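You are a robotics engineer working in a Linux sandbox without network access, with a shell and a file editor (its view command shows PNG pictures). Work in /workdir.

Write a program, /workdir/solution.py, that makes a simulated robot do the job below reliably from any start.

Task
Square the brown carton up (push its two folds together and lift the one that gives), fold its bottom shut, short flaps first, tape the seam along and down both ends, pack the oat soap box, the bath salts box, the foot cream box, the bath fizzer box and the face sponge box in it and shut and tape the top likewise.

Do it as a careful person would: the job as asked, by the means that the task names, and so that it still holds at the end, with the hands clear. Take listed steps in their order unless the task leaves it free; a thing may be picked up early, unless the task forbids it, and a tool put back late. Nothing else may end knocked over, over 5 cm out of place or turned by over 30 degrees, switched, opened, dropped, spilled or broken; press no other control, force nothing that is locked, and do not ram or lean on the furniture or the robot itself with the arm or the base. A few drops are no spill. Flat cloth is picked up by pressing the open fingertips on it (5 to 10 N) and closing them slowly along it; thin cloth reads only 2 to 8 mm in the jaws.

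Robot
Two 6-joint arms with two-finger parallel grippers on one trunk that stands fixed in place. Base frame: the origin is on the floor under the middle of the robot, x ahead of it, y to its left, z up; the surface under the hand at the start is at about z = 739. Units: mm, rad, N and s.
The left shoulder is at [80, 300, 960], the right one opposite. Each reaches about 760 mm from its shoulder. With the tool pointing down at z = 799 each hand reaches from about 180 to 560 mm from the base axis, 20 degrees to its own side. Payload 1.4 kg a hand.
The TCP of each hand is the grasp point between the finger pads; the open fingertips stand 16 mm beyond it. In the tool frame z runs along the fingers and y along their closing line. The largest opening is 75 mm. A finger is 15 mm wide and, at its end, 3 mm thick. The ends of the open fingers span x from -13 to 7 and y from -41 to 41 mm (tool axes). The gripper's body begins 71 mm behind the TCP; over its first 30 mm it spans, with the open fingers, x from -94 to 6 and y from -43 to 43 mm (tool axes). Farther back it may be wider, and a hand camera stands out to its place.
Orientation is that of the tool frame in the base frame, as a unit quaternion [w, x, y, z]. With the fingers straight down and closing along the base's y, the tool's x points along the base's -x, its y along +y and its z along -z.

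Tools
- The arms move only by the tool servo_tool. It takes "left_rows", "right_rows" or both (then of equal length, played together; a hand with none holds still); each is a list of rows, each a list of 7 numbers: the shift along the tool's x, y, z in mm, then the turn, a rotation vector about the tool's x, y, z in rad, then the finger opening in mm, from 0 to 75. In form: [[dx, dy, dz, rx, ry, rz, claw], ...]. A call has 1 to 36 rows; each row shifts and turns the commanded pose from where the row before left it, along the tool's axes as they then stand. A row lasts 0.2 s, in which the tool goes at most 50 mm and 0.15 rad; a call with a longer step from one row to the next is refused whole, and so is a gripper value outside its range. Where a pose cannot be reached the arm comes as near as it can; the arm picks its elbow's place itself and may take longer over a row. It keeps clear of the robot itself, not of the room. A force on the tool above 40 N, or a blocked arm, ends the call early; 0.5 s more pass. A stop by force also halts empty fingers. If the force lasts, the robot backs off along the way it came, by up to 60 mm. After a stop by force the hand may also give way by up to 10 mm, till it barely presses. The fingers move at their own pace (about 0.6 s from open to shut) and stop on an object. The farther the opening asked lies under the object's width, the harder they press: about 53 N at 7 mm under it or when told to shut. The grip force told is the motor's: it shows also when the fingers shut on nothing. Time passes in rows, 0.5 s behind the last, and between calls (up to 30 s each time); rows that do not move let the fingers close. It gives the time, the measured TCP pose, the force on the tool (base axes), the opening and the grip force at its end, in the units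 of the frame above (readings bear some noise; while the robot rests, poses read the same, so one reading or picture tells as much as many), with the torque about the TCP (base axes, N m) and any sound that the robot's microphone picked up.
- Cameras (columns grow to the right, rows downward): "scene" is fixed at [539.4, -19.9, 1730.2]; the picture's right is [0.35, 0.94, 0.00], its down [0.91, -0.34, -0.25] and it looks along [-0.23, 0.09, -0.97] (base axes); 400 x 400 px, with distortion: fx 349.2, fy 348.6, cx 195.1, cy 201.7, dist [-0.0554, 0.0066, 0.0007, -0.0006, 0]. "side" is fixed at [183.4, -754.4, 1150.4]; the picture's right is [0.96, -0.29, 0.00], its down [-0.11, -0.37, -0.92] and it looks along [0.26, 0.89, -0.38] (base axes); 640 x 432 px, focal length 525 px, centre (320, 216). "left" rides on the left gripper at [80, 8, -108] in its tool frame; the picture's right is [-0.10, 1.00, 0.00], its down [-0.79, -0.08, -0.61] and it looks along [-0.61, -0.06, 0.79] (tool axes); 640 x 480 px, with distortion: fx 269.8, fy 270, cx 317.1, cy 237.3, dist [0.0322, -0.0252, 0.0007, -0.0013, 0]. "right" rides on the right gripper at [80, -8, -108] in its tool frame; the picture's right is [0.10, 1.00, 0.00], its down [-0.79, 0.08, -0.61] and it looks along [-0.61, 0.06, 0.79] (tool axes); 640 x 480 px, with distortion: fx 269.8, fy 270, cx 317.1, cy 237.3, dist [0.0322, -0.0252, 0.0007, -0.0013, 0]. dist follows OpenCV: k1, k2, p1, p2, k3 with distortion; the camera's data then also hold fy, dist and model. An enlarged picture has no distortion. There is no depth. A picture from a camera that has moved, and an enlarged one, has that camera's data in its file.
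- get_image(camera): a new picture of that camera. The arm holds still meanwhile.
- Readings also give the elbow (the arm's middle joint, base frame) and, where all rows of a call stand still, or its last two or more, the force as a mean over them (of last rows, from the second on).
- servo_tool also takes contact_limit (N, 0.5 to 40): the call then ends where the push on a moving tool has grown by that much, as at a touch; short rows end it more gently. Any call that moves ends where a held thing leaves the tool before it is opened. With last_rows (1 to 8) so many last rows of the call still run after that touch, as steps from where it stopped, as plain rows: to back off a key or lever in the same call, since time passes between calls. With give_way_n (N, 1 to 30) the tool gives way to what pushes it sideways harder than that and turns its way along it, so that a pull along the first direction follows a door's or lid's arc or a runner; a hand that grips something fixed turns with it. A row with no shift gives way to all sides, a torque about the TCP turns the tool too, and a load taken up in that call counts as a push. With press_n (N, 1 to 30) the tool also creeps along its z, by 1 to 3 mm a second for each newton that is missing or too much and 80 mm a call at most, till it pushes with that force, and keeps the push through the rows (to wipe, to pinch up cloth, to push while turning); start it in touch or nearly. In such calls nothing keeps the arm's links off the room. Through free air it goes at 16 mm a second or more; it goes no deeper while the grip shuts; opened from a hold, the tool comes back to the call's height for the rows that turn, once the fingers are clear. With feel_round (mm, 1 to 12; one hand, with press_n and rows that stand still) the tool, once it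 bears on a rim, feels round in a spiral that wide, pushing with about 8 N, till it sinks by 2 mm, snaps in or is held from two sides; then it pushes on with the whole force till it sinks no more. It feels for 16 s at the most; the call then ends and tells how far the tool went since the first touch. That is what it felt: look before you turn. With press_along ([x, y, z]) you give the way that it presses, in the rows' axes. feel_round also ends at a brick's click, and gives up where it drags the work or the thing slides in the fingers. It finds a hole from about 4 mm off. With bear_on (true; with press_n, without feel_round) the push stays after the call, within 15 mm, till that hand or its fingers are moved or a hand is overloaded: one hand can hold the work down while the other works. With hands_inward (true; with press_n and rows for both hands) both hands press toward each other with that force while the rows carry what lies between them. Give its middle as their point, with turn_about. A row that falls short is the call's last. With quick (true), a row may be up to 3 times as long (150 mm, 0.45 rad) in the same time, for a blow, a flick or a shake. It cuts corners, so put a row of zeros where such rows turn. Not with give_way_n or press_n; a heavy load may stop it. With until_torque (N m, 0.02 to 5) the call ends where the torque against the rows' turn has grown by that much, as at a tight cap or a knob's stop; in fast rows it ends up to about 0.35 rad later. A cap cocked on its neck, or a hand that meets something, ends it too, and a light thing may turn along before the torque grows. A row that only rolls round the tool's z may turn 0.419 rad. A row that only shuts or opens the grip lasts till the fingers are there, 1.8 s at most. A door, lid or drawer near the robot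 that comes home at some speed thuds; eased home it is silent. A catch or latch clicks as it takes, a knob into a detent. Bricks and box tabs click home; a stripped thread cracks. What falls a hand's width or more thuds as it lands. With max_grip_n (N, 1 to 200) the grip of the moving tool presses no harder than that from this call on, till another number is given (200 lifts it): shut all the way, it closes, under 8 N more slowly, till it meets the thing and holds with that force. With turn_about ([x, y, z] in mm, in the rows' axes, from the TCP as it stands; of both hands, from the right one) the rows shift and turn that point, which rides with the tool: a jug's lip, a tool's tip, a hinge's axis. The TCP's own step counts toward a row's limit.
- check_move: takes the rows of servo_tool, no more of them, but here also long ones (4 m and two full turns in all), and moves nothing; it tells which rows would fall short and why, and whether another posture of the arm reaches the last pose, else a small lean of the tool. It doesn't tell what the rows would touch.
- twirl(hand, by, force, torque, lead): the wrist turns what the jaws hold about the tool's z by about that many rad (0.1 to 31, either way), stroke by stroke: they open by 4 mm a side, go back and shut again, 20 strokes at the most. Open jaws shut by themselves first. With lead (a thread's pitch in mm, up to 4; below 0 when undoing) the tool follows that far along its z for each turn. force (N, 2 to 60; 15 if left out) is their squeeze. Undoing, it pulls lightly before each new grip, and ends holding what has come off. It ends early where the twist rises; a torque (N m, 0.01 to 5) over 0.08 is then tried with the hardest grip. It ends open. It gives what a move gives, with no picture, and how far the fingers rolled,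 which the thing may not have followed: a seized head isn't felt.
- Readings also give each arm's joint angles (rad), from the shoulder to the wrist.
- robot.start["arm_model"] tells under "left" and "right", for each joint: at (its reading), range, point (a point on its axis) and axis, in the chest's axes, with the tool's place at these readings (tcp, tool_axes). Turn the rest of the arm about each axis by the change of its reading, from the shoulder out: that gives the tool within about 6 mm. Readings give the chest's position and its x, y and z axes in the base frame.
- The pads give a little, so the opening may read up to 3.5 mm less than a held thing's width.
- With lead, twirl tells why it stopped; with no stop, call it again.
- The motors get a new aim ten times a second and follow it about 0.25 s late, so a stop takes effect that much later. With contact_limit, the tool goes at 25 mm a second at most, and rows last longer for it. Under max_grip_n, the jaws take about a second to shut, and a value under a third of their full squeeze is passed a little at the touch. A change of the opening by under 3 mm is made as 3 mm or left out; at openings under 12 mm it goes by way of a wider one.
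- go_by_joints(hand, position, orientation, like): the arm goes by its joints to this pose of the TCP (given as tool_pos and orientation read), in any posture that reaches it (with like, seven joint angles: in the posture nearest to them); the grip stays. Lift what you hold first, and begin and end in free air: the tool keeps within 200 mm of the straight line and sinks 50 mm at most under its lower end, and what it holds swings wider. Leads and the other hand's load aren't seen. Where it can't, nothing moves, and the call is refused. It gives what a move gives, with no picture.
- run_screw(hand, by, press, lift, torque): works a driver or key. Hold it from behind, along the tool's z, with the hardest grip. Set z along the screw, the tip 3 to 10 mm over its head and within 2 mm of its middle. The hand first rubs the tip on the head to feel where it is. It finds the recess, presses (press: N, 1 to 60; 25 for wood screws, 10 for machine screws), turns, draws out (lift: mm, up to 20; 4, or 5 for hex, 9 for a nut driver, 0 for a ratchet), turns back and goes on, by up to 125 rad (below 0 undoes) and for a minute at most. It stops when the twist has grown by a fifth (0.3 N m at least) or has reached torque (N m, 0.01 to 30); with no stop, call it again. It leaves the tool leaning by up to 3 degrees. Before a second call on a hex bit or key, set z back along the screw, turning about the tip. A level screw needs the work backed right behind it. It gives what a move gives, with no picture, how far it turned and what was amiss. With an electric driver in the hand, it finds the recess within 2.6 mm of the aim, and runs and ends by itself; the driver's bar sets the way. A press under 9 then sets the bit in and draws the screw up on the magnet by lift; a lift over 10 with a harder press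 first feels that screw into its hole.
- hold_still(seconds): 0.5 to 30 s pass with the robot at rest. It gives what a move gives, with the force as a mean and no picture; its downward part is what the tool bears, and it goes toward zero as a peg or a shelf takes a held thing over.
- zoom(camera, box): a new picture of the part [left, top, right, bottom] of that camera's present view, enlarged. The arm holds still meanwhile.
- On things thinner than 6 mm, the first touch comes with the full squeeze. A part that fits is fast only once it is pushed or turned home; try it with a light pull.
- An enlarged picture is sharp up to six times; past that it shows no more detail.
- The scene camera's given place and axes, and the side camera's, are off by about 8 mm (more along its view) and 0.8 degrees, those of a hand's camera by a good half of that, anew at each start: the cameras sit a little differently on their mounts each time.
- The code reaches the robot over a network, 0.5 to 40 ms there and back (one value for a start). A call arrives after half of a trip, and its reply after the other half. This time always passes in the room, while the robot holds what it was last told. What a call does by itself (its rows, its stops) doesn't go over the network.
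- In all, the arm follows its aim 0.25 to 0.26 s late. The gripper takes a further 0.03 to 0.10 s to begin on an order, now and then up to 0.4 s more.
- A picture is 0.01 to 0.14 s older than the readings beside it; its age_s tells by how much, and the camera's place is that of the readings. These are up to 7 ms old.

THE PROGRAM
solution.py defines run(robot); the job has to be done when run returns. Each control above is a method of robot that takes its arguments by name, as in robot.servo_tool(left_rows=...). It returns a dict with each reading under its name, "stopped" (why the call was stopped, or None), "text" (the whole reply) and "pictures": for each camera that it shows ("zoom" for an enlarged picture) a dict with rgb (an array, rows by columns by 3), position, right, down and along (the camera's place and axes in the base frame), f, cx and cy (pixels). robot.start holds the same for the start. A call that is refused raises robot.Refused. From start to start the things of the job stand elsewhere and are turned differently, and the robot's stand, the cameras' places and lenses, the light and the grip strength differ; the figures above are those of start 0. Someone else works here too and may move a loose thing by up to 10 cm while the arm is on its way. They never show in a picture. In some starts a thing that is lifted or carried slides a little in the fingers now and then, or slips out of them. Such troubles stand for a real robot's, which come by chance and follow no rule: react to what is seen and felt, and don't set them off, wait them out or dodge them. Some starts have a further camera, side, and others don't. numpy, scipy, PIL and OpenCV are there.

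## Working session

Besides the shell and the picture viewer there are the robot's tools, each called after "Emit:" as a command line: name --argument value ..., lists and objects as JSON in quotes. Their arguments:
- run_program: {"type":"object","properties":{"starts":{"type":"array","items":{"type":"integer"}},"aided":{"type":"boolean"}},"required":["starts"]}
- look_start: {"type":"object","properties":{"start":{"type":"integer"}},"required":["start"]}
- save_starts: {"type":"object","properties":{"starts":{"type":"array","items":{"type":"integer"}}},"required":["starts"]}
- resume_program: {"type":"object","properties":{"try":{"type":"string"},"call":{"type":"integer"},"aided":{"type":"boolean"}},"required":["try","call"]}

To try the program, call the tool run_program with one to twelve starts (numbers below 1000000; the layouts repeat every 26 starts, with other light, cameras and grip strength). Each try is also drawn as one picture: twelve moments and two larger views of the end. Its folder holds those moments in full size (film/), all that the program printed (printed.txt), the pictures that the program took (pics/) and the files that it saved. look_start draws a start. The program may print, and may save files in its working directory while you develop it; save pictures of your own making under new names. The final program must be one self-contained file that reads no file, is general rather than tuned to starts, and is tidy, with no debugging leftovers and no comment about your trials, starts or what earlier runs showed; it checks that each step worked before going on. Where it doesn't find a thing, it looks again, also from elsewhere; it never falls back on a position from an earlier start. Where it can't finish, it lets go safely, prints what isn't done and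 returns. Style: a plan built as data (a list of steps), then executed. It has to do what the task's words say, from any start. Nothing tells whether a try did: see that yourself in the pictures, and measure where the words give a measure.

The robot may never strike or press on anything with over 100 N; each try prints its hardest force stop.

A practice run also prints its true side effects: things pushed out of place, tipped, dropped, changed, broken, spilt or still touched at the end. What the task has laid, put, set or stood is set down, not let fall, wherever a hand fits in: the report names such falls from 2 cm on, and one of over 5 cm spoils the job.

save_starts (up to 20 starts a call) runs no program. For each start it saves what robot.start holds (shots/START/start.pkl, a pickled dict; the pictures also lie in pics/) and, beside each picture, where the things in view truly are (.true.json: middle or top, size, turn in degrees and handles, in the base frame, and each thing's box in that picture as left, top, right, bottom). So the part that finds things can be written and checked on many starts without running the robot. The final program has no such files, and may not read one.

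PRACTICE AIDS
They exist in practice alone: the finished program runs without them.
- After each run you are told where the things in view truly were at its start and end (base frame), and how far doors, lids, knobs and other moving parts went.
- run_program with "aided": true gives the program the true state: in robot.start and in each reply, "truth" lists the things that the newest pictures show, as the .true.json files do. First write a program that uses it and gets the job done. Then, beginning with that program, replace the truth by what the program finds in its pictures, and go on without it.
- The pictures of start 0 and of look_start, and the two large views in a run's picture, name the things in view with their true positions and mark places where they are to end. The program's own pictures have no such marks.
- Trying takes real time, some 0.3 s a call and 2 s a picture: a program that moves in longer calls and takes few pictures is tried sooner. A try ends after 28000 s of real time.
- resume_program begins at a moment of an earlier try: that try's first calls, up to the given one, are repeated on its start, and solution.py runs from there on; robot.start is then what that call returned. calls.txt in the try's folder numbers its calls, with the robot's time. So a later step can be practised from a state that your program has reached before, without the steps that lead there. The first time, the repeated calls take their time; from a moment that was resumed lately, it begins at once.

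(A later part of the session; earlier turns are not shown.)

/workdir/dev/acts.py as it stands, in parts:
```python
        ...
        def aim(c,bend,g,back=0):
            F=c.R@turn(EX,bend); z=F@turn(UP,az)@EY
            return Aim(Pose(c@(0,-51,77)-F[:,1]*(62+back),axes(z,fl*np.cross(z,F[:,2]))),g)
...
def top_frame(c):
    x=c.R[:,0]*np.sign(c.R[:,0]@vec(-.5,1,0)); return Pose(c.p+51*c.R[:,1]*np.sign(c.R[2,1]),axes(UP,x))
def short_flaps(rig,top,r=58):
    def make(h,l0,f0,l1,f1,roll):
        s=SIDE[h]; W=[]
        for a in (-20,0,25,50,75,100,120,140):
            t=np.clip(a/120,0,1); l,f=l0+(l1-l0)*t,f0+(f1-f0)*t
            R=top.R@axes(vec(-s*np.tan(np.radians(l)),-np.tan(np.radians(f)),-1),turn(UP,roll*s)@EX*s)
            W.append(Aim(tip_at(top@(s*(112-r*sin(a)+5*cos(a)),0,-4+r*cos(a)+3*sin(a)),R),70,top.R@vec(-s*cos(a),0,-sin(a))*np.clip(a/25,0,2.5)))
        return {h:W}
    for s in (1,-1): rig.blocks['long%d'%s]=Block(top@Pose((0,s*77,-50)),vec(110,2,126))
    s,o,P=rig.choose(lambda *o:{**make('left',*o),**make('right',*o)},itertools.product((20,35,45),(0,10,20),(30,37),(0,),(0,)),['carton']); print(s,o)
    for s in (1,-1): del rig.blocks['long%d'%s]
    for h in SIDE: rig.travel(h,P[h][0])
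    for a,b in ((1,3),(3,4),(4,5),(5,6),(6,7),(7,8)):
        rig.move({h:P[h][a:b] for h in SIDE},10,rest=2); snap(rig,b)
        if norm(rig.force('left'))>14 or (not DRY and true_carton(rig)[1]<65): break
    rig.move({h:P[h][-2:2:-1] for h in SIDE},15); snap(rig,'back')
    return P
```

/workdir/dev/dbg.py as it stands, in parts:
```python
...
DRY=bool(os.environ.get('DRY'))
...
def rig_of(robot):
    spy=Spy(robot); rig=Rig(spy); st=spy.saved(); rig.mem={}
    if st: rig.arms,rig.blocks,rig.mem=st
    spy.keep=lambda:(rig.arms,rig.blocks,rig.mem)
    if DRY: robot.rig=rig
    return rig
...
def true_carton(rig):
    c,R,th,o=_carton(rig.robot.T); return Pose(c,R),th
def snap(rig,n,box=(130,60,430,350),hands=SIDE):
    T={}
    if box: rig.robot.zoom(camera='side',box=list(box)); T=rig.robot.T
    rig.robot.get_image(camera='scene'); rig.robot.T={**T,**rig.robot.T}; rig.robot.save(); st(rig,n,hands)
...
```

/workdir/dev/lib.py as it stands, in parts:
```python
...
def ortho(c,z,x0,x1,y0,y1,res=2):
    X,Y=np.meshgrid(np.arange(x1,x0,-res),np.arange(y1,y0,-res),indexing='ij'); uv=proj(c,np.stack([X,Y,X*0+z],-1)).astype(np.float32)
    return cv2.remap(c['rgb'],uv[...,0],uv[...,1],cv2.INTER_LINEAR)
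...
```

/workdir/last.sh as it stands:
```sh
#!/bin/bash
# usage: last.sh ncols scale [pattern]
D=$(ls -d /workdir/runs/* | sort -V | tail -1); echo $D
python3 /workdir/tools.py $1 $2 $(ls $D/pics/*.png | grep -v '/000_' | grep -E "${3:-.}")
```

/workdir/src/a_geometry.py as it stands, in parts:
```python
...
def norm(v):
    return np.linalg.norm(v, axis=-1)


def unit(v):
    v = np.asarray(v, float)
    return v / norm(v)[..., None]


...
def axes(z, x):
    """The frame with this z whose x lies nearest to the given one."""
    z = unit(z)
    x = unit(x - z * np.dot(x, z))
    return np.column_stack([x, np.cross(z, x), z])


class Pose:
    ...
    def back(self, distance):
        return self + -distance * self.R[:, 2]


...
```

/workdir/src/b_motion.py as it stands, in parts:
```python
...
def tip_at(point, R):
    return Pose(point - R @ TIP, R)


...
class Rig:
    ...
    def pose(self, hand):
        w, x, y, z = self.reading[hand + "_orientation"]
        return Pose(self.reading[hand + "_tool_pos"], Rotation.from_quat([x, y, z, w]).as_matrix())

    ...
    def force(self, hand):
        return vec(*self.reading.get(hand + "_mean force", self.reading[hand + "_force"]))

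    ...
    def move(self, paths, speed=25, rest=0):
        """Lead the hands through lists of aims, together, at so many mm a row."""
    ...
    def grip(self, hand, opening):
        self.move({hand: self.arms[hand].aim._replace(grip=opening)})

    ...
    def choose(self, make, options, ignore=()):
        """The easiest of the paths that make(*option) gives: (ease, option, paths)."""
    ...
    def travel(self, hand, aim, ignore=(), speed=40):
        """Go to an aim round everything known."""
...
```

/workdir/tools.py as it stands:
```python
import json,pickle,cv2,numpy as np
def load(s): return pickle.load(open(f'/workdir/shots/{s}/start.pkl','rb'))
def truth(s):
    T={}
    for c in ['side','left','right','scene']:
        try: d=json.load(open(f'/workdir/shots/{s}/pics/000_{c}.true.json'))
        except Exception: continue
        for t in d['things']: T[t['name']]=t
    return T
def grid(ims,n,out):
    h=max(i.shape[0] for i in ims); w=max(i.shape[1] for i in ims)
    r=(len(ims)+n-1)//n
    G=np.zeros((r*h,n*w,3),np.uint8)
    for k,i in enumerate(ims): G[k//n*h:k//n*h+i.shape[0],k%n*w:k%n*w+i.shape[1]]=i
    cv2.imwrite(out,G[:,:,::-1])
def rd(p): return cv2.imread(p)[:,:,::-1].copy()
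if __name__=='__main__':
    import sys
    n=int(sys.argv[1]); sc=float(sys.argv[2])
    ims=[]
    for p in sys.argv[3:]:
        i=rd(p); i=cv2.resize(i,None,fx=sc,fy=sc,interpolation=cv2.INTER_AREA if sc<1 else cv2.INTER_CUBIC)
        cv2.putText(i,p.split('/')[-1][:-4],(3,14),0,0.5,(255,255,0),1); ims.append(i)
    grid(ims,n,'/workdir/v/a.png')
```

View /workdir/v/a.png

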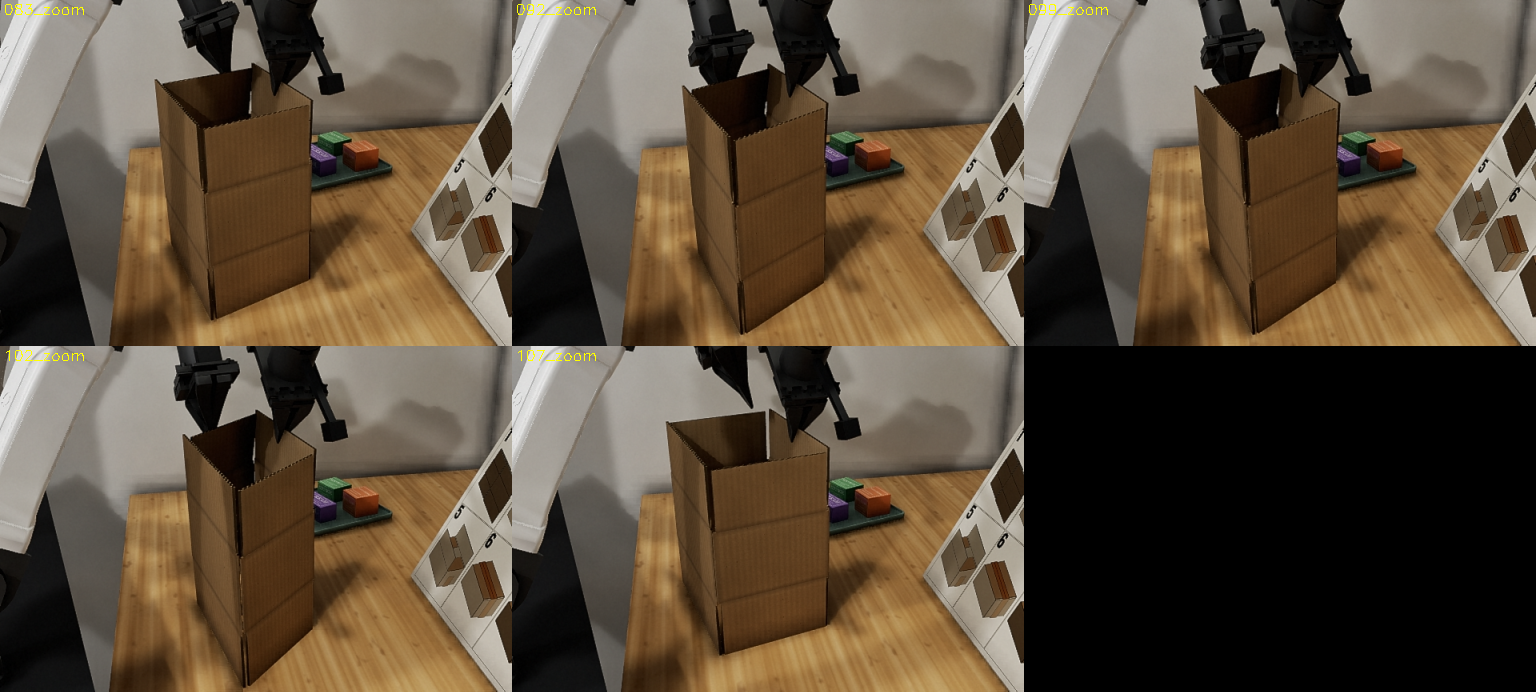

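```bash
cd /workdir && python3 - <<'E'
s=open('dev/acts.py').read()
s=s[:s.index('def short_flaps')]+'''RIDGE=vec(-sin(42),0,-cos(42))
def short_flaps(rig,top,r=52):
    A=(-20,0,15,30,45,60,80,100,120,140)
    def make(h,l0,l1,f):
        s=SIDE[h]; W=[]
        for a in A:
            l=np.interp(a,(15,75),(l0,l1)); ff=np.interp(a,(30,100),(f,0))
            R=axes(vec(-s*np.tan(np.radians(l)),-np.tan(np.radians(ff)),-1),EX*s)
            out=vec(-s*sin(a),0,cos(a)); n=vec(s*cos(a),0,sin(a)); ridge=R@RIDGE
            if ridge@n<0: p=vec(s*110,0,-4)+75*out+2*n-(75-r)*ridge; n=unit(vec(s*ridge[2],0,-s*ridge[0]))
            else: p=vec(s*110,0,-4)+r*out+2*n
            W.append(Aim(top@tip_at(p+4*n,R),0,top.R@(-n-.2*UP)*np.clip(a/4,0,4)))
        return {h:W}
    for s in (1,-1): rig.blocks['long%d'%s]=Block(top@Pose((0,s*77,-50)),vec(110,2,126))
    s,o,P=rig.choose(lambda *o:{**make('left',*o),**make('right',*o)},itertools.product((5,),(36,),(0,10,20,30)),['carton']); print(s,o)
    for s in (1,-1): del rig.blocks['long%d'%s]
    for h in ('right','left'): rig.travel(h,P[h][0])
    for k in range(2,len(A)):
        rig.move({h:P[h][1 if k==2 else k:k+1] for h in SIDE},10,rest=2); snap(rig,A[k],(130,60,430,350) if k%2 else None)
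        if norm(rig.force('left'))>16 or (not DRY and true_carton(rig)[1]<65): break
    rig.move({h:[w._replace(force=ZERO) for w in P[h][k-1:2:-1]] for h in SIDE},15); snap(rig,'back')
    return P
'''
open('dev/acts.py','w').write(s)
E
cat > solution.py <<'E'
import sys; sys.path.insert(0,'/workdir/dev')
from acts import *
def run(robot):
    rig=rig_of(robot); snap(rig,'s',None); c,th=true_carton(rig)
    short_flaps(rig,top_frame(c))
E
python3 dev/dry2.py 4 33 61
```

```text
0.20754266459473764 (5, 36, 10)
dry ok: cpu 0.2 robot 22 s
```

Emit:
resume_program --try "033_start4" --call 61 --aided true

```text
start 4: the program ran to its end; ended at 85 s after 23 calls; force stops 0; side effects: none; picture: runs/037_start4/film.png
truly, at the start (base frame, mm): brown carton middle [420.0, -104.0, 738.0], turned -93.0 degrees; oat soap box middle [530.0, 124.0, 759.0], turned 3.0 degrees; brown carton inside top [375.0, -101.0, 815.0], turned -93.0 degrees; bath salts box middle [524.0, 213.0, 762.0], turned 8.0 degrees; foot cream box middle [625.0, 177.0, 759.0], turned -83.0 degrees; bath fizzer box middle [709.0, 139.0, 763.0], turned -89.0 degrees; face sponge box middle [699.0, 228.0, 758.0], turned -80.0 degrees; brown carton left bottom flap middle [337.0, -64.0, 745.0], turned to 0.0 degrees (shut 90.0, open 0.0); brown carton front bottom flap middle [331.0, -99.0, 738.0], turned to 0.0 degrees (shut 90.0, open 0.0); brown carton left wall middle [422.0, -69.0, 745.0], turned to 2.0 degrees (shut 90.0, open 0.0); brown carton back bottom flap middle [322.0, -248.0, 747.0], turned to 0.0 degrees (shut 90.0, open 0.0); brown carton back wall middle [411.0, -254.0, 747.0], turned to 178.0 degrees (shut 90.0, open 0.0); brown carton right bottom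 flap middle [324.0, -283.0, 741.0], turned to -0.0 degrees (shut 90.0, open 0.0); brown carton left top flap middle [507.0, -74.0, 745.0], turned to 0.0 degrees (shut 90.0, open 0.0); brown carton front top flap middle [508.0, -109.0, 738.0], turned to 0.0 degrees (shut 90.0, open 0.0); brown carton right wall middle [409.0, -289.0, 741.0], turned to 2.0 degrees (shut 90.0, open 0.0)
truly, at the end (base frame, mm): brown carton middle [308.0, -53.0, 863.0], turned -90.0 degrees; oat soap box middle [530.0, 124.0, 759.0], turned 3.0 degrees; brown carton inside top [385.0, -53.0, 907.0], turned -90.0 degrees; bath salts box middle [524.0, 213.0, 762.0], turned 8.0 degrees; foot cream box middle [625.0, 177.0, 759.0], turned -83.0 degrees; bath fizzer box middle [709.0, 139.0, 763.0], turned -89.0 degrees; face sponge box middle [699.0, 228.0, 758.0], turned -80.0 degrees; brown carton left bottom flap middle [383.0, 33.0, 942.0], turned to 30.8 degrees (shut 90.0, open 0.0); brown carton right bottom flap middle [387.0, -149.0, 941.0], turned to 35.5 degrees (shut 90.0, open 0.0); brown carton left wall middle [385.0, 53.0, 863.0], turned to 84.7 degrees (shut 90.0, open 0.0); brown carton right wall middle [385.0, -171.0, 863.0], turned to 84.7 degrees (shut 90.0, open 0.0); brown carton front bottom flap middle [307.0, -53.0, 952.0], turned to -1.5 degrees (shut 90.0, open 0.0); brown carton back bottom flap middle [463.0, -66.0, 951.0], turned to -2.8 degrees (shut 90.0, open 0.0); brown carton back wall middle [461.0, -66.0, 863.0], turned to 95.3 degrees (shut 90.0, open 0.0); brown carton left top flap middle [384.0, 52.0, 778.0], turned to 0.1 degrees (shut 90.0, open 0.0); brown carton right top flap middle [385.0, -171.0, 778.0], turned to -0.1 degrees (shut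 90.0, open 0.0)
truly, parts that move: brown carton left bottom flap turns from 90 (shut) to 0 (open) degrees: 0 at the start, 0 to 60 on the way, 30.8 at the end; brown carton front bottom flap turns from 90 (shut) to 0 (open) degrees: 0 at the start, -6.2 to 0 on the way, -1.5 at the end; brown carton left wall turns from 90 (shut) to 0 (open) degrees: 2 at the start, 2 to 84.8 on the way, 84.7 at the end; brown carton back bottom flap turns from 90 (shut) to 0 (open) degrees: 0 at the start, -8.3 to 0 on the way, -2.8 at the end; brown carton back wall turns from 90 (shut) to 0 (open) degrees: 178 at the start, 95.2 to 178 on the way, 95.3 at the end; brown carton right bottom flap turns from 90 (shut) to 0 (open) degrees: -0 at the start, -0 to 69.7 on the way, 35.5 at the end; brown carton left top flap turns from 90 (shut) to 0 (open) degrees: 0 at the start, 0 to 0.1 on the way, 0.1 at the end; brown carton front top flap turns from 90 (shut) to 0 (open) degrees: 0 at the start, 0 to 1 on the way, 1 at the end
s L e[ 1 -1  0] F[ 1 -1 -1] w0 R e[-4  1  7] F[-4 -1 -1] w40 c[378 -55 863] u-90 w-89 th82 kb-2
0.20754266459473764 (5, 36, 10)
15 L e[-2 -5  0] F[-2  5  1] w0 R e[0 3 1] F[-1 -4  0] w0 c[379 -55 863] u-89 w-89 th83 kb-2 lb14 rb15
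30 L e[-1 -5  1] F[2 2 3] w0 R e[-2 -3 -3] F[ 1 -3  2] w0 c[379 -55 863] u-89 w-89 th83 kb-2 lb29 rb27
45 L e[ 0 14 -6] F[1 4 3] w0 R e[-10 -15  -4] F[ 0 -4  3] w0 c[379 -55 863] u-89 w-89 th83 kb-2 lb29 rb30
60 L e[ 1 24 -3] F[1 5 8] w0 R e[ -8 -15  -1] F[-1 -4  5] w0 c[379 -55 863] u-89 w-90 th83 kb-4 fb-1 lb32 rb44
80 L e[ 3 24  6] F[ 0  6 11] w0 R e[ -3 -17   6] F[-2 -5  9] w0 c[383 -55 863] u-90 w-89 th83 kb-7 fb-5 lb52 rb58
100 L e[12 24 19] F[-2  8 14] w0 R e[  6 -17  20] F[-3 -6 15] w0 c[392 -56 862] u-90 w-89 th83 kb-8 fb-6 lb58 rb63
120 L e[24 18 34] F[-1  6 18] w0 R e[ 17 -14  31] F[-2 -5 19] w0 c[405 -57 860] u-90 w-89 th84 kb-8 fb-4 lb60 rb70
back L e[0 1 2] F[-1  1 -1] w0 R e[-1 -1  3] F[-2 -1 -2] w0 c[385 -59 863] u-89 w-89 th84 kb-3 fb-2 lb31 rb36
```

```bash
cd /workdir
sed -i 's/top.R@(-n-.2\*UP)\*np.clip(a\/4,0,4)/-top.R@n*np.clip(a\/5,0,6)/; s/def short_flaps(rig,top,r=52)/def short_flaps(rig,top,r=55)/' dev/acts.py
cat > solution.py <<'E'
import sys; sys.path.insert(0,'/workdir/dev')
from acts import *
def run(robot):
    rig=rig_of(robot); rig.grip('right',40); rig.move({'right':Aim(rig.arms['right'].aim.pose.back(50),40)}); snap(rig,'s',None); c,th=true_carton(rig)
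    short_flaps(rig,top_frame(c))
E
tail -2 runs/035_start4/calls.txt; python3 dev/dry2.py 4 35 94
```

```text
93 90.7 s servo_tool
94 90.7 s get_image
0.16638479083908705 (5, 36, 10)
dry ok: cpu 0.1 robot 20 s
```

Emit:
resume_program --try "035_start4" --call 94 --aided true

```text
start 4: the program ran to its end; ended at 111 s after 28 calls; force stops 0; side effects: none; picture: runs/038_start4/film.png
truly, at the start (base frame, mm): brown carton middle [420.0, -104.0, 738.0], turned -93.0 degrees; oat soap box middle [530.0, 124.0, 759.0], turned 3.0 degrees; brown carton inside top [375.0, -101.0, 815.0], turned -93.0 degrees; bath salts box middle [524.0, 213.0, 762.0], turned 8.0 degrees; foot cream box middle [625.0, 177.0, 759.0], turned -83.0 degrees; bath fizzer box middle [709.0, 139.0, 763.0], turned -89.0 degrees; face sponge box middle [699.0, 228.0, 758.0], turned -80.0 degrees; brown carton left bottom flap middle [337.0, -64.0, 745.0], turned to 0.0 degrees (shut 90.0, open 0.0); brown carton front bottom flap middle [331.0, -99.0, 738.0], turned to 0.0 degrees (shut 90.0, open 0.0); brown carton left wall middle [422.0, -69.0, 745.0], turned to 2.0 degrees (shut 90.0, open 0.0); brown carton back bottom flap middle [322.0, -248.0, 747.0], turned to 0.0 degrees (shut 90.0, open 0.0); brown carton back wall middle [411.0, -254.0, 747.0], turned to 178.0 degrees (shut 90.0, open 0.0); brown carton right bottom flap middle [324.0, -283.0, 741.0], turned to -0.0 degrees (shut 90.0, open 0.0); brown carton left top flap middle [507.0, -74.0, 745.0], turned to 0.0 degrees (shut 90.0, open 0.0); brown carton front top flap middle [508.0, -109.0, 738.0], turned to 0.0 degrees (shut 90.0, open 0.0); brown carton right wall middle [409.0, -289.0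, 741.0], turned to 2.0 degrees (shut 90.0, open 0.0)
truly, at the end (base frame, mm): brown carton middle [314.0, -124.0, 863.0], turned -101.0 degrees; oat soap box middle [530.0, 124.0, 759.0], turned 3.0 degrees; brown carton inside top [389.0, -139.0, 908.0], turned -101.0 degrees; bath salts box middle [524.0, 213.0, 762.0], turned 8.0 degrees; foot cream box middle [625.0, 177.0, 759.0], turned -83.0 degrees; bath fizzer box middle [709.0, 139.0, 763.0], turned -89.0 degrees; face sponge box middle [699.0, 228.0, 758.0], turned -80.0 degrees; brown carton front bottom flap middle [314.0, -124.0, 952.0], turned to 0.0 degrees (shut 90.0, open 0.0); brown carton left bottom flap middle [409.0, -37.0, 948.0], turned to 1.5 degrees (shut 90.0, open 0.0); brown carton back bottom flap middle [463.0, -168.0, 952.0], turned to -2.1 degrees (shut 90.0, open 0.0); brown carton right bottom flap middle [366.0, -255.0, 948.0], turned to 1.4 degrees (shut 90.0, open 0.0); brown carton left wall middle [410.0, -36.0, 863.0], turned to 84.5 degrees (shut 90.0, open 0.0); brown carton back wall middle [461.0, -168.0, 863.0], turned to 95.5 degrees (shut 90.0, open 0.0); brown carton right wall middle [366.0, -256.0, 863.0], turned to 84.5 degrees (shut 90.0, open 0.0); brown carton left top flap middle [410.0, -36.0, 778.0], turned to 0.0 degrees (shut 90.0, open 0.0); brown carton front top flap middle [313.0, -124.0, 774.0], turned to -0.8 degrees (shut 90.0, open 0.0)
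truly, parts that move: brown carton left bottom flap turns from 90 (shut) to 0 (open) degrees: 0 at the start, 0 to 10.8 on the way, 1.5 at the end; brown carton front bottom flap turns from 90 (shut) to 0 (open) degrees: 0 at the start, 0 to 0 on the way, 0 at the end; brown carton left wall turns from 90 (shut) to 0 (open) degrees: 2 at the start, 2 to 126.4 on the way, 84.5 at the end; brown carton back bottom flap turns from 90 (shut) to 0 (open) degrees: 0 at the start, -2.9 to 0 on the way, -2.1 at the end; brown carton back wall turns from 90 (shut) to 0 (open) degrees: 178 at the start, 53.6 to 178 on the way, 95.5 at the end; brown carton right bottom flap turns from 90 (shut) to 0 (open) degrees: -0 at the start, -4 to 1.4 on the way, 1.4 at the end; brown carton left top flap turns from 90 (shut) to 0 (open) degrees: 0 at the start, 0 to 0 on the way, 0 at the end; brown carton front top flap turns from 90 (shut) to 0 (open) degrees: 0 at the start, -1.3 to 0.9 on the way, -0.8 at the end
s L e[ 1 -1 -1] F[0 0 0] w0 R e[-2 -1  3] F[-4 -1 -2] w40 c[383 -66 863] u-90 w-89 th87 kb-2 lb2 kt2
0.16366713464772692 (5, 36, 10)
15 L e[  1 -14  -3] F[-1  1 -1] w0 R e[-3 11 -1] F[-1 -1  0] w0 c[ 386 -110  863] u-104 w-90 th84 kb-2 lb1 rb-1
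30 L e[  2 -25   2] F[1 1 2] w0 R e[-3 23 -1] F[1 0 0] w0 c[ 384 -130  863] u-105 w-89 th84 kb-2 lb3 rb-1
45 L e[ -3 -19  -2] F[1 0 2] w0 R e[-7 17 -4] F[0 1 1] w0 c[ 383 -138  863] u-103 w-89 th84 kb-2 lb3 rb-1
60 L e[ -9  -6 -14] F[ 1 -1  1] w0 R e[-10   7  -6] F[0 0 0] w0 c[ 380 -144  863] u-102 w-89 th84 kb-2 lb2 rb-1
80 L e[-12  10 -23] F[ 2 -1  0] w0 R e[ -5 -10  -3] F[0 1 8] w0 c[ 382 -148  865] u-101 w-88 th84 kb-2 lb2 rb-1
100 L e[-11  18 -18] F[-1  1  1] w0 R e[ -4 -22  -9] F[1 0 7] w0 c[ 385 -149  863] u-102 w-89 th84 kb-2 lb2 rb-1
120 L e[-14  28 -24] F[0 0 0] w0 R e[ -1 -33   1] F[-1  1 13] w0 c[ 385 -152  866] u-101 w-88 th84 kb-2 lb1 rb-4 ft-1
140 L e[-13  34 -24] F[ 0 -1  0] w0 R e[  1 -46   8] F[-2 -1 17] w0 c[ 386 -164  875] u-102 w-83 th84 kb-2 rb-4 kt6
back L e[0 1 1] F[-1  1  0] w0 R e[-1 -1  2] F[2 0 0] w0 c[ 388 -146  863] u-101 w-89 th84 kb-2 lb2 rb1
```

```bash
cd /workdir && ./last.sh 4 0.7 'zoom' >/dev/null; python3 tools.py 4 0.75 $(ls runs/038_start4/pics/*zoom.png | tail -5 | head -2) $(ls runs/037_start4/pics/*zoom.png | tail -4 | head -2)
```

```text
(no output)
```

View /workdir/v/a.png

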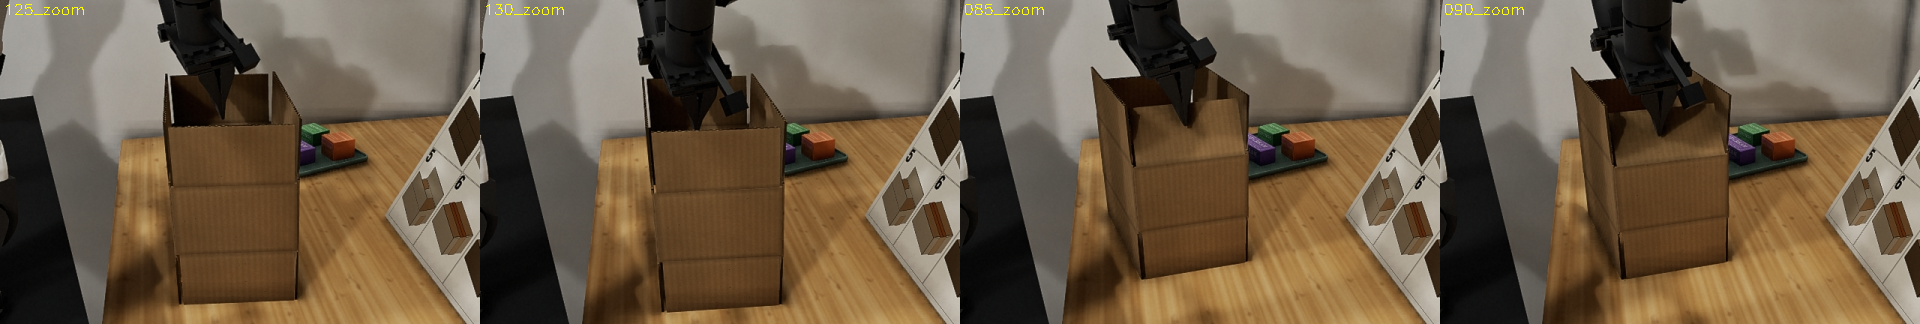

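```bash
cd /workdir && python3 - <<'E'
s=open('dev/acts.py').read()
s=s.replace("-(75-r)*ridge","-np.interp(a,(0,30),(40,28))*ridge").replace("A=(-20,0,15","A=(-10,0,15").replace("+r*out+2*n","+np.interp(a,(30,60),(48,r))*out+2*n")
open('dev/acts.py','w').write(s)
E
python3 dev/dry2.py 4 35 94
```

```text
0.43101947787201145 (5, 36, 20)
dry ok: cpu 0.1 robot 20 s
```

Emit:
resume_program --try "035_start4" --call 94 --aided true

```text
start 4: the program ran to its end; ended at 112 s after 28 calls; force stops 0; side effects: none; picture: runs/039_start4/film.png
truly, at the start (base frame, mm): brown carton middle [420.0, -104.0, 738.0], turned -93.0 degrees; oat soap box middle [530.0, 124.0, 759.0], turned 3.0 degrees; brown carton inside top [375.0, -101.0, 815.0], turned -93.0 degrees; bath salts box middle [524.0, 213.0, 762.0], turned 8.0 degrees; foot cream box middle [625.0, 177.0, 759.0], turned -83.0 degrees; bath fizzer box middle [709.0, 139.0, 763.0], turned -89.0 degrees; face sponge box middle [699.0, 228.0, 758.0], turned -80.0 degrees; brown carton left bottom flap middle [337.0, -64.0, 745.0], turned to 0.0 degrees (shut 90.0, open 0.0); brown carton front bottom flap middle [331.0, -99.0, 738.0], turned to 0.0 degrees (shut 90.0, open 0.0); brown carton left wall middle [422.0, -69.0, 745.0], turned to 2.0 degrees (shut 90.0, open 0.0); brown carton back bottom flap middle [322.0, -248.0, 747.0], turned to 0.0 degrees (shut 90.0, open 0.0); brown carton back wall middle [411.0, -254.0, 747.0], turned to 178.0 degrees (shut 90.0, open 0.0); brown carton right bottom flap middle [324.0, -283.0, 741.0], turned to -0.0 degrees (shut 90.0, open 0.0); brown carton left top flap middle [507.0, -74.0, 745.0], turned to 0.0 degrees (shut 90.0,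 open 0.0); brown carton front top flap middle [508.0, -109.0, 738.0], turned to 0.0 degrees (shut 90.0, open 0.0); brown carton right wall middle [409.0, -289.0, 741.0], turned to 2.0 degrees (shut 90.0, open 0.0)
truly, at the end (base frame, mm): brown carton middle [317.0, -124.0, 863.0], turned -101.0 degrees; oat soap box middle [530.0, 124.0, 759.0], turned 3.0 degrees; brown carton inside top [392.0, -139.0, 908.0], turned -101.0 degrees; bath salts box middle [524.0, 213.0, 762.0], turned 8.0 degrees; foot cream box middle [625.0, 177.0, 759.0], turned -83.0 degrees; bath fizzer box middle [709.0, 139.0, 763.0], turned -89.0 degrees; face sponge box middle [699.0, 228.0, 758.0], turned -80.0 degrees; brown carton front bottom flap middle [317.0, -124.0, 952.0], turned to 0.0 degrees (shut 90.0, open 0.0); brown carton left bottom flap middle [412.0, -36.0, 948.0], turned to 1.4 degrees (shut 90.0, open 0.0); brown carton back bottom flap middle [466.0, -165.0, 952.0], turned to -2.1 degrees (shut 90.0, open 0.0); brown carton right bottom flap middle [369.0, -253.0, 948.0], turned to 1.3 degrees (shut 90.0, open 0.0); brown carton left wall middle [412.0, -35.0, 863.0], turned to 85.4 degrees (shut 90.0, open 0.0); brown carton back wall middle [465.0, -165.0, 863.0], turned to 94.6 degrees (shut 90.0, open 0.0); brown carton right wall middle [369.0, -254.0, 863.0], turned to 85.4 degrees (shut 90.0, open 0.0); brown carton left top flap middle [412.0, -35.0, 778.0], turned to 0.0 degrees (shut 90.0, open 0.0); brown carton front top flap middle [316.0, -124.0, 774.0], turned to -1.0 degrees (shut 90.0, open 0.0)
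truly, parts that move: brown carton left bottom flap turns from 90 (shut) to 0 (open) degrees: 0 at the start, 0 to 4.1 on the way, 1.4 at the end; brown carton front bottom flap turns from 90 (shut) to 0 (open) degrees: 0 at the start, 0 to 0 on the way, 0 at the end; brown carton left wall turns from 90 (shut) to 0 (open) degrees: 2 at the start, 2 to 87.4 on the way, 85.4 at the end; brown carton back bottom flap turns from 90 (shut) to 0 (open) degrees: 0 at the start, -2.1 to 0 on the way, -2.1 at the end; brown carton back wall turns from 90 (shut) to 0 (open) degrees: 178 at the start, 92.6 to 178 on the way, 94.6 at the end; brown carton right bottom flap turns from 90 (shut) to 0 (open) degrees: -0 at the start, -1.4 to 2.1 on the way, 1.3 at the end; brown carton left top flap turns from 90 (shut) to 0 (open) degrees: 0 at the start, 0 to 0 on the way, 0 at the end; brown carton front top flap turns from 90 (shut) to 0 (open) degrees: 0 at the start, -2.7 to 0 on the way, -1 at the end
s L e[ 1 -1 -1] F[0 0 0] w0 R e[-2 -1  3] F[-4 -1 -2] w40 c[383 -66 863] u-90 w-89 th87 kb-2 lb2 kt2
0.42807798395764324 (5, 36, 20)
15 L e[ -1 -12  -3] F[-1  2 -1] w0 R e[-4 11 -2] F[-1 -1 -1] w0 c[ 391 -114  863] u-107 w-89 th84 kb-2 lb2 rb-1
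30 L e[ -2 -29  -2] F[ 1 -1  1] w0 R e[-6 25 -2] F[1 0 1] w0 c[ 390 -145  863] u-106 w-89 th84 kb-2 lb2 rb-1
45 L e[ -5 -20  -4] F[0 1 0] w0 R e[-10  18  -5] F[0 0 0] w0 c[ 385 -149  863] u-105 w-89 th83 kb-2 lb3 rb-1
60 L e[-10  -6 -10] F[ 1 -1  2] w0 R e[-13   7  -8] F[0 0 1] w0 c[ 385 -149  863] u-106 w-89 th83 kb-2 lb3 rb-1
80 L e[-12  10 -19] F[0 0 1] w0 R e[-11  -8 -11] F[0 0 2] w0 c[ 387 -150  863] u-104 w-89 th83 kb-2 lb2 rb1
100 L e[-10  18 -18] F[-2  2  2] w0 R e[-12 -18  -6] F[-2  0  5] w0 c[ 389 -151  863] u-104 w-89 th83 kb-2 lb4 rb2
120 L e[-13  28 -20] F[0 0 1] w0 R e[ -5 -29   1] F[-1  1 10] w0 c[ 389 -152  863] u-103 w-89 th83 kb-2 lb2
140 L e[-11  33 -22] F[0 0 0] w0 R e[  2 -41   8] F[-1  0 16] w0 c[ 393 -162  870] u-103 w-85 th83 kb-2 kt10 ft-3
back L e[1 1 1] F[-2  3 -2] w0 R e[-1 -1  1] F[0 0 0] w0 c[ 391 -145  863] u-100 w-89 th85 kb-2 lb1 rb1
```

```bash
cd /workdir && ls runs/039_start4/film; sed -n 94,106p runs/039_start4/calls.txt
```

```text
00_91s.png
01_91s.png
02_93s.png
03_98s.png
04_100s.png
05_101s.png
06_103s.png
07_105s.png
08_106s.png
09_109s.png
10_112s.png
11_112s.png
94 90.7 s get_image
95 91.6 s servo_tool
96 92.5 s servo_tool
97 92.6 s get_image
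98 94.7 s servo_tool
99 96.5 s servo_tool
100 98.4 s servo_tool
101 98.4 s get_image
102 99.9 s servo_tool
103 99.9 s zoom
104 99.9 s get_image
105 101.5 s servo_tool
106 101.5 s get_image
```

View /workdir/runs/039_start4/film.png

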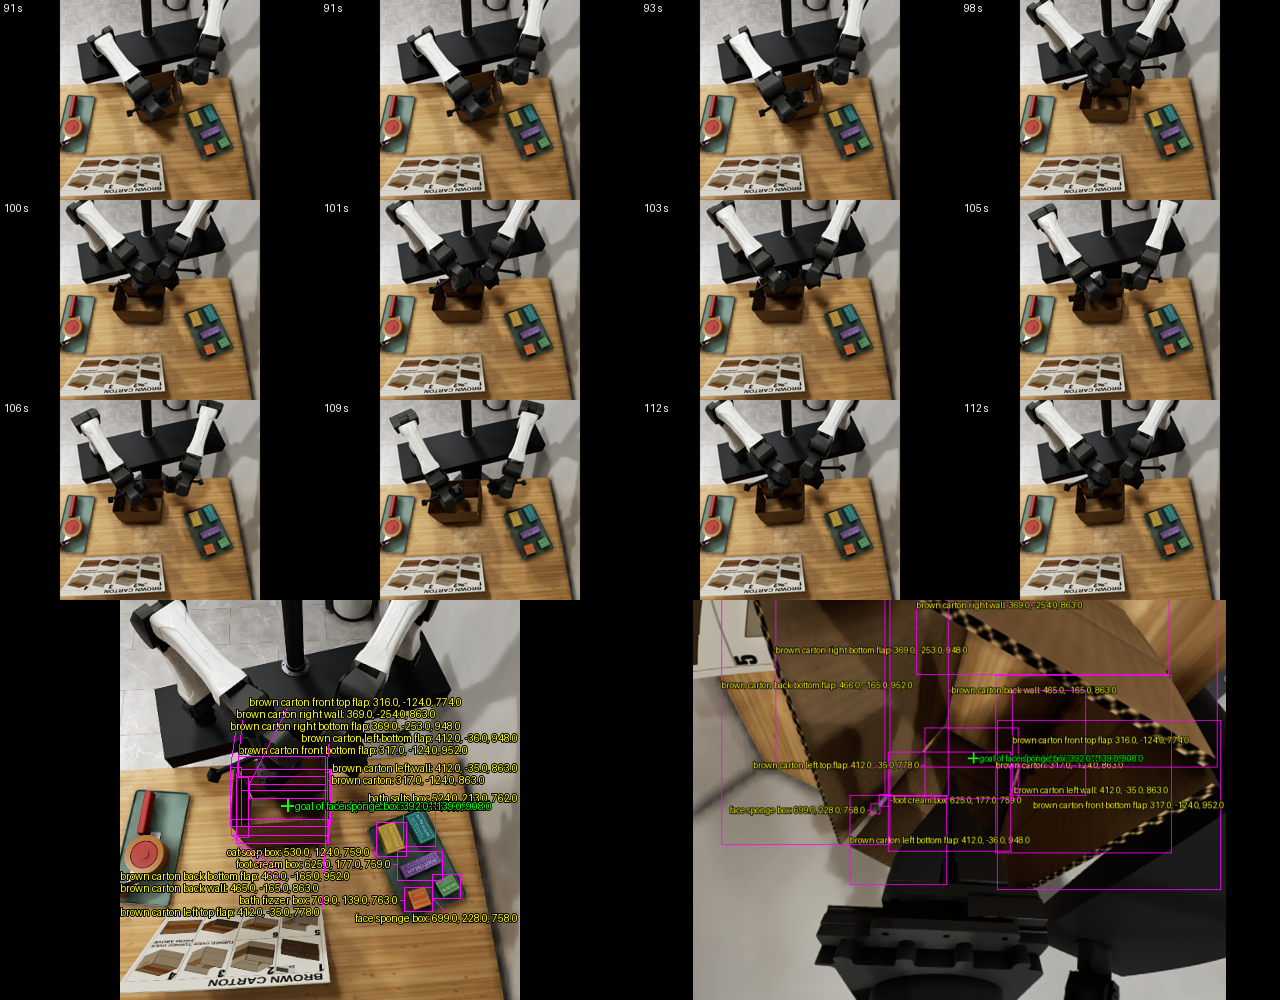

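```bash
cd /workdir && python3 - <<'E'
s=open('dev/acts.py').read()
s=s.replace("    for h in ('right','left'): rig.travel(h,P[h][0])\n","    for h in ('right','left'): rig.travel(h,Aim(P[h][0].pose+top.R@vec(30*SIDE[h],0,50),0))\n").replace("1 if k==2 else k","0 if k==2 else k")
open('dev/acts.py','w').write(s)
E
sed -i "s/; snap(rig,'s',None)/; rig.shift('left',vec(0,50,50)); snap(rig,'s',None)/" solution.py
python3 dev/dry2.py 4 35 94
```

```text
0.43101947787201145 (5, 36, 20)
dry ok: cpu 0.1 robot 22 s
```

Emit:
resume_program --try "035_start4" --call 94 --aided true

```text
start 4: the program ran to its end; ended at 114 s after 29 calls; force stops 0; side effects: none; picture: runs/040_start4/film.png
truly, at the start (base frame, mm): brown carton middle [420.0, -104.0, 738.0], turned -93.0 degrees; oat soap box middle [530.0, 124.0, 759.0], turned 3.0 degrees; brown carton inside top [375.0, -101.0, 815.0], turned -93.0 degrees; bath salts box middle [524.0, 213.0, 762.0], turned 8.0 degrees; foot cream box middle [625.0, 177.0, 759.0], turned -83.0 degrees; bath fizzer box middle [709.0, 139.0, 763.0], turned -89.0 degrees; face sponge box middle [699.0, 228.0, 758.0], turned -80.0 degrees; brown carton left bottom flap middle [337.0, -64.0, 745.0], turned to 0.0 degrees (shut 90.0, open 0.0); brown carton front bottom flap middle [331.0, -99.0, 738.0], turned to 0.0 degrees (shut 90.0, open 0.0); brown carton left wall middle [422.0, -69.0, 745.0], turned to 2.0 degrees (shut 90.0, open 0.0); brown carton back bottom flap middle [322.0, -248.0, 747.0], turned to 0.0 degrees (shut 90.0, open 0.0); brown carton back wall middle [411.0, -254.0, 747.0], turned to 178.0 degrees (shut 90.0, open 0.0); brown carton right bottom flap middle [324.0, -283.0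, 741.0], turned to -0.0 degrees (shut 90.0, open 0.0); brown carton left top flap middle [507.0, -74.0, 745.0], turned to 0.0 degrees (shut 90.0, open 0.0); brown carton front top flap middle [508.0, -109.0, 738.0], turned to 0.0 degrees (shut 90.0, open 0.0); brown carton right wall middle [409.0, -289.0, 741.0], turned to 2.0 degrees (shut 90.0, open 0.0)
truly, at the end (base frame, mm): brown carton middle [301.0, -55.0, 863.0], turned -93.0 degrees; oat soap box middle [530.0, 124.0, 759.0], turned 3.0 degrees; brown carton inside top [377.0, -59.0, 908.0], turned -93.0 degrees; bath salts box middle [524.0, 213.0, 762.0], turned 8.0 degrees; foot cream box middle [625.0, 177.0, 759.0], turned -83.0 degrees; bath fizzer box middle [709.0, 139.0, 763.0], turned -89.0 degrees; face sponge box middle [699.0, 228.0, 758.0], turned -80.0 degrees; brown carton left bottom flap middle [379.0, 12.0, 916.0], turned to 79.9 degrees (shut 90.0, open 0.0); brown carton right bottom flap middle [375.0, -137.0, 918.0], turned to 77.4 degrees (shut 90.0, open 0.0); brown carton left wall middle [383.0, 49.0, 863.0], turned to 87.4 degrees (shut 90.0, open 0.0); brown carton right wall middle [372.0, -174.0, 863.0], turned to 87.4 degrees (shut 90.0, open 0.0); brown carton back bottom flap middle [455.0, -69.0, 952.0], turned to -2.1 degrees (shut 90.0, open 0.0); brown carton front bottom flap middle [300.0, -55.0, 952.0], turned to -0.6 degrees (shut 90.0, open 0.0); brown carton back wall middle [454.0, -69.0, 863.0], turned to 92.6 degrees (shut 90.0, open 0.0); brown carton left top flap middle [383.0, 49.0, 778.0], turned to 0.0 degrees (shut 90.0, open 0.0); brown carton right top flap middle [371.0, -174.0, 778.0], turned to -0.0 degrees (shut 90.0, open 0.0)
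truly, parts that move: brown carton left bottom flap turns from 90 (shut) to 0 (open) degrees: 0 at the start, 0 to 145.6 on the way, 79.9 at the end; brown carton front bottom flap turns from 90 (shut) to 0 (open) degrees: 0 at the start, -0.6 to 0 on the way, -0.6 at the end; brown carton left wall turns from 90 (shut) to 0 (open) degrees: 2 at the start, 2 to 87.5 on the way, 87.4 at the end; brown carton back bottom flap turns from 90 (shut) to 0 (open) degrees: 0 at the start, -2.1 to 0 on the way, -2.1 at the end; brown carton back wall turns from 90 (shut) to 0 (open) degrees: 178 at the start, 92.5 to 178 on the way, 92.6 at the end; brown carton right bottom flap turns from 90 (shut) to 0 (open) degrees: -0 at the start, -0 to 145.1 on the way, 77.4 at the end; brown carton left top flap turns from 90 (shut) to 0 (open) degrees: 0 at the start, 0 to 0 on the way, 0 at the end; brown carton front top flap turns from 90 (shut) to 0 (open) degrees: 0 at the start, 0 to 0 on the way, 0 at the end
s L e[-1 -1 -3] F[0 0 0] w0 R e[-2  0  3] F[-2  0  0] w40 c[383 -66 863] u-90 w-89 th87 kb-2 lb2 kt2
0.42807798395764324 (5, 36, 20)
15 L e[-1  0 -3] F[-1  5  0] w0 R e[-2 -2 -1] F[ 0 -3  0] w0 c[382 -66 863] u-90 w-89 th87 kb-2 lb15 rb14
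30 L e[-1 -7 -1] F[2 3 3] w0 R e[-7  1 -4] F[ 1 -3  2] w0 c[376 -62 863] u-92 w-90 th87 kb-2 lb33 rb29
45 L e[ 2  1 -2] F[2 3 3] w0 R e[-4 -5 -3] F[ 1 -4  3] w0 c[374 -62 863] u-92 w-90 th87 kb-2 lb43 rb38
60 L e[ 1  6 -3] F[1 3 4] w0 R e[-4 -9 -5] F[ 0 -4  2] w0 c[373 -63 863] u-92 w-89 th87 kb-2 lb56 rb52
80 L e[ 2 11  4] F[-1  3  7] w0 R e[ -3 -10  -2] F[ 0 -2  5] w0 c[374 -63 863] u-92 w-89 th87 kb-2 lb73 rb76
100 L e[-4  7 -8] F[-2 -1  3] w0 R e[-3 -7 -4] F[-1  0  4] w0 c[374 -63 863] u-92 w-89 th87 kb-2 lb118 rb108
120 L e[ -9  11 -11] F[ 0 -2  2] w0 R e[-5 -8 -4] F[0 3 3] w0 c[374 -63 863] u-92 w-89 th87 kb-2 lb142 rb131
140 L e[-4  2  1] F[ 0 -6  7] w0 R e[-2 -6  2] F[0 4 6] w0 c[377 -63 863] u-92 w-89 th87 kb-2 lb146 rb145
back L e[1 1 1] F[-3  3 -1] w0 R e[-1 -2  1] F[-1 -1 -1] w0 c[377 -62 863] u-93 w-89 th87 kb-2 lb80 rb77
```

```bash
cd /workdir
cat dev/gun.py; ls runs/020_start0; cat runs/020_start0/solution.py 2>/dev/null; tail -1 runs/040_start4/calls.txt; python3 -c "
import tools
T=tools.truth(4)
for k,t in T.items():
    if 'carton' not in k and 'box' not in k: print({a:b for a,b in t.items() if a!='box'})
"; grep -n "def gunpose" -A14 dev/lib.py
```

```text
from kin import *
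def gunR(X,lam):
    l=np.radians(lam); x=-X*np.sin(l)-UP*np.cos(l); y=-X*np.cos(l)+UP*np.sin(l); return np.c_[x,y,np.cross(x,y)]
def grasp(s,L,flip=1,dz=0):
    l=np.radians(L); return vec(-s,46,dz),frame([np.sin(l),0,-np.cos(l)],[-flip*np.cos(l),0,-flip*np.sin(l)])
def hand(g,p,R): return p+R@g[0],R@g[1]
COM=vec(-125,55,-3); WG=5.0
def gunwp(g,p,R,F=vec(0,0,0)):
    t,Q=hand(g,p,R); q=ik('right',t,Q)[0]
    tau=jac('right',q,g[1].T@(COM-g[0])).T@(UP*WG)+jac('right',q,g[1].T@(-g[0])).T@F
    return fk('right',q+tau/KP)[:2]
def roller(b,g):
    t,Q=b.pose('right'); R=Q@g[1].T; return t-R@g[0],R
calls.txt
film
film.png
pics
printed.txt
solution.py
state.pkl
import sys; sys.path.insert(0,'/workdir/dev')
from lib import *
from gun import *
def pick(b,g,p,R):
    h='right'; t,Q=hand(g,p,R)
    b.goto(h,t+UP*80,Q); settle(b,h,(t+UP*40,Q,60)); b.by(h,-UP*40,v=15); b.st('at',[h]); b.jaw(h,0); b.st('shut',[h]); print(b.last['right_grasp_force'])
    b.by(h,UP*60,v=15); b.r.hold_still(seconds=.5); b.img(h); b.st('up',[h]); print(b.last['right_ft_torque'],gunstr(b))
def run(robot):
    b=Bot(robot); h='right'
    R=rot(UP,-2); p=vec(373,-413,775)-R@vec(-237,46,0)
    g=grasp(195,0,1); pick(b,g,p,R)
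    R2=rot(UP,78); p2=vec(470,-335,777); t,Q=hand(g,p2,R2)
    settle(b,h,(t+UP*30,Q)); b.by(h,-UP*36,v=8); b.st('down',[h]); b.jaw(h,60); b.by(h,UP*110); b.img(h); print(gunstr(b))
    G=b.T.get('red tape gun')
    if G and not os.environ.get('DRY'): R2=rot(UP,G['yaw']); p2=np.array(G['handles'][0])-R2@vec(-237,46,0)
    g=grasp(195,22,-1); pick(b,g,p2,R2)
    b.by(h,vec(-30,60,50))
    X=rot(UP,135)@vec(1,0,0)
    P=jpath(b,h,hand(g,vec(480,-190,830),gunR(X,40)),lift=100); b.move(right=P); b.img(h); b.img('side'); b.img('scene'); b.st('air',[h]); print(b.last['right_ft_torque'],gunstr(b))
123 113.9 s get_image
```

```bash
cd /workdir && python3 -c "
import tools
for s in range(26):
    T=tools.truth(s); g=T.get('red tape gun'); c=T['brown carton']
    print(s,c['centre'],c['yaw'],g and (g['centre'],g['yaw'],g.get('handles')), [k for k in T if 'carton' not in k and 'box' not in k and 'gun' not in k])
"; grep -n "def look" -A8 dev/lib.py; grep -n "def gunstr" -A4 dev/lib.py
```

```text
0 [398.0, -30.0, 741.0] -106.0 None ['gift tray']
1 [496.0, -67.0, 732.0] -114.0 None []
123:def lookpose(h,target,eye):
124-    cam=frame([-0.61,0.06*-SIDE[h],0.79],[0.1*-SIDE[h],1,0]); d=unit(target-eye); best=None
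125-    x0=np.cross(d,UP); x0=unit(x0) if np.linalg.norm(x0)>.05 else vec(0,-1,0)
126-    for a in range(-180,180,10):
127-        R=frame(d,rot(d,a)@x0)@cam.T; p=eye-R@vec(80,8*SIDE[h],-108); m=ik(h,p,R)[1]
128-        if m<.08: continue
129-        S=spheres(h,p,R,75)
130-        if (S[:,2]-S[:,3]).min()<790 or boxgap(S,vec(60,0,862),np.eye(3),vec(120,415,31))<10: continue
131-        if best is None or abs(a)<best[0]: best=(abs(a),p,R)
--
133:def look(b,h,target,eye):
134-    w=lookpose(h,target,eye)
135-    if w is None: print('no view',eye); return None
136-    b.goto(h,*w); return b.img(h)
137-def settle(b,h,wp,n=1,**k):
138-    b.move(**{h:wp},**k); p,R=(wp[-1] if isinstance(wp,list) else wp)[:2]
139-    for i in range(n):
140-        p1,R1=b.pose(h); b.move(**{h:(b.cmd[h][0]+p-p1,R@R1.T@b.cmd[h][1])})
141-def gunstr(b):
141:def gunstr(b):
142-    g=b.T.get('red tape gun'); return g and (g['centre'],g['yaw'],g['tilt'],g.get('handles'),g['size'])
143-def jpath(b,h,wp,lift=0,step=.25,start=None):
144-    q0=ik(h,*(start or b.cmd[h])[:2])[0]; q1=ik(h,*wp[:2])[0]; n=int(np.abs(q1-q0).max()/step)+1
145-    o=[]Traceback (most recent call last):
  File "<string>", line 4, in <module>
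    T=tools.truth(s); g=T.get('red tape gun'); c=T['brown carton']
                                                 ~^^^^^^^^^^^^^^^^
KeyError: 'brown carton'
```

```bash
cd /workdir && python3 - <<'E'
import sys; sys.path[:0]=['dev']
import tools,cv2,numpy as np
from lib import ortho
ims=[]
for s in range(26):
    c=tools.load(s)['pictures']['scene']; o=ortho(c,745,100,900,-750,650,4).copy()
    for x in range(200,900,200): cv2.line(o,(0,(900-x)//4),(350,(900-x)//4),(255,255,255) if x!=400 else (0,0,255),1)
    for y in (-600,-300,0,300): cv2.line(o,((650-y)//4,0),((650-y)//4,200),(255,255,255),1)
    cv2.putText(o,str(s),(3,18),0,.6,(255,255,0),2); ims.append(o)
ims+=[ims[0]*0]*4
cv2.imwrite('v/a.png',np.vstack([np.hstack(ims[i:i+5]) for i in range(0,30,5)])[...,::-1])
E
```

```text
(no output)
```

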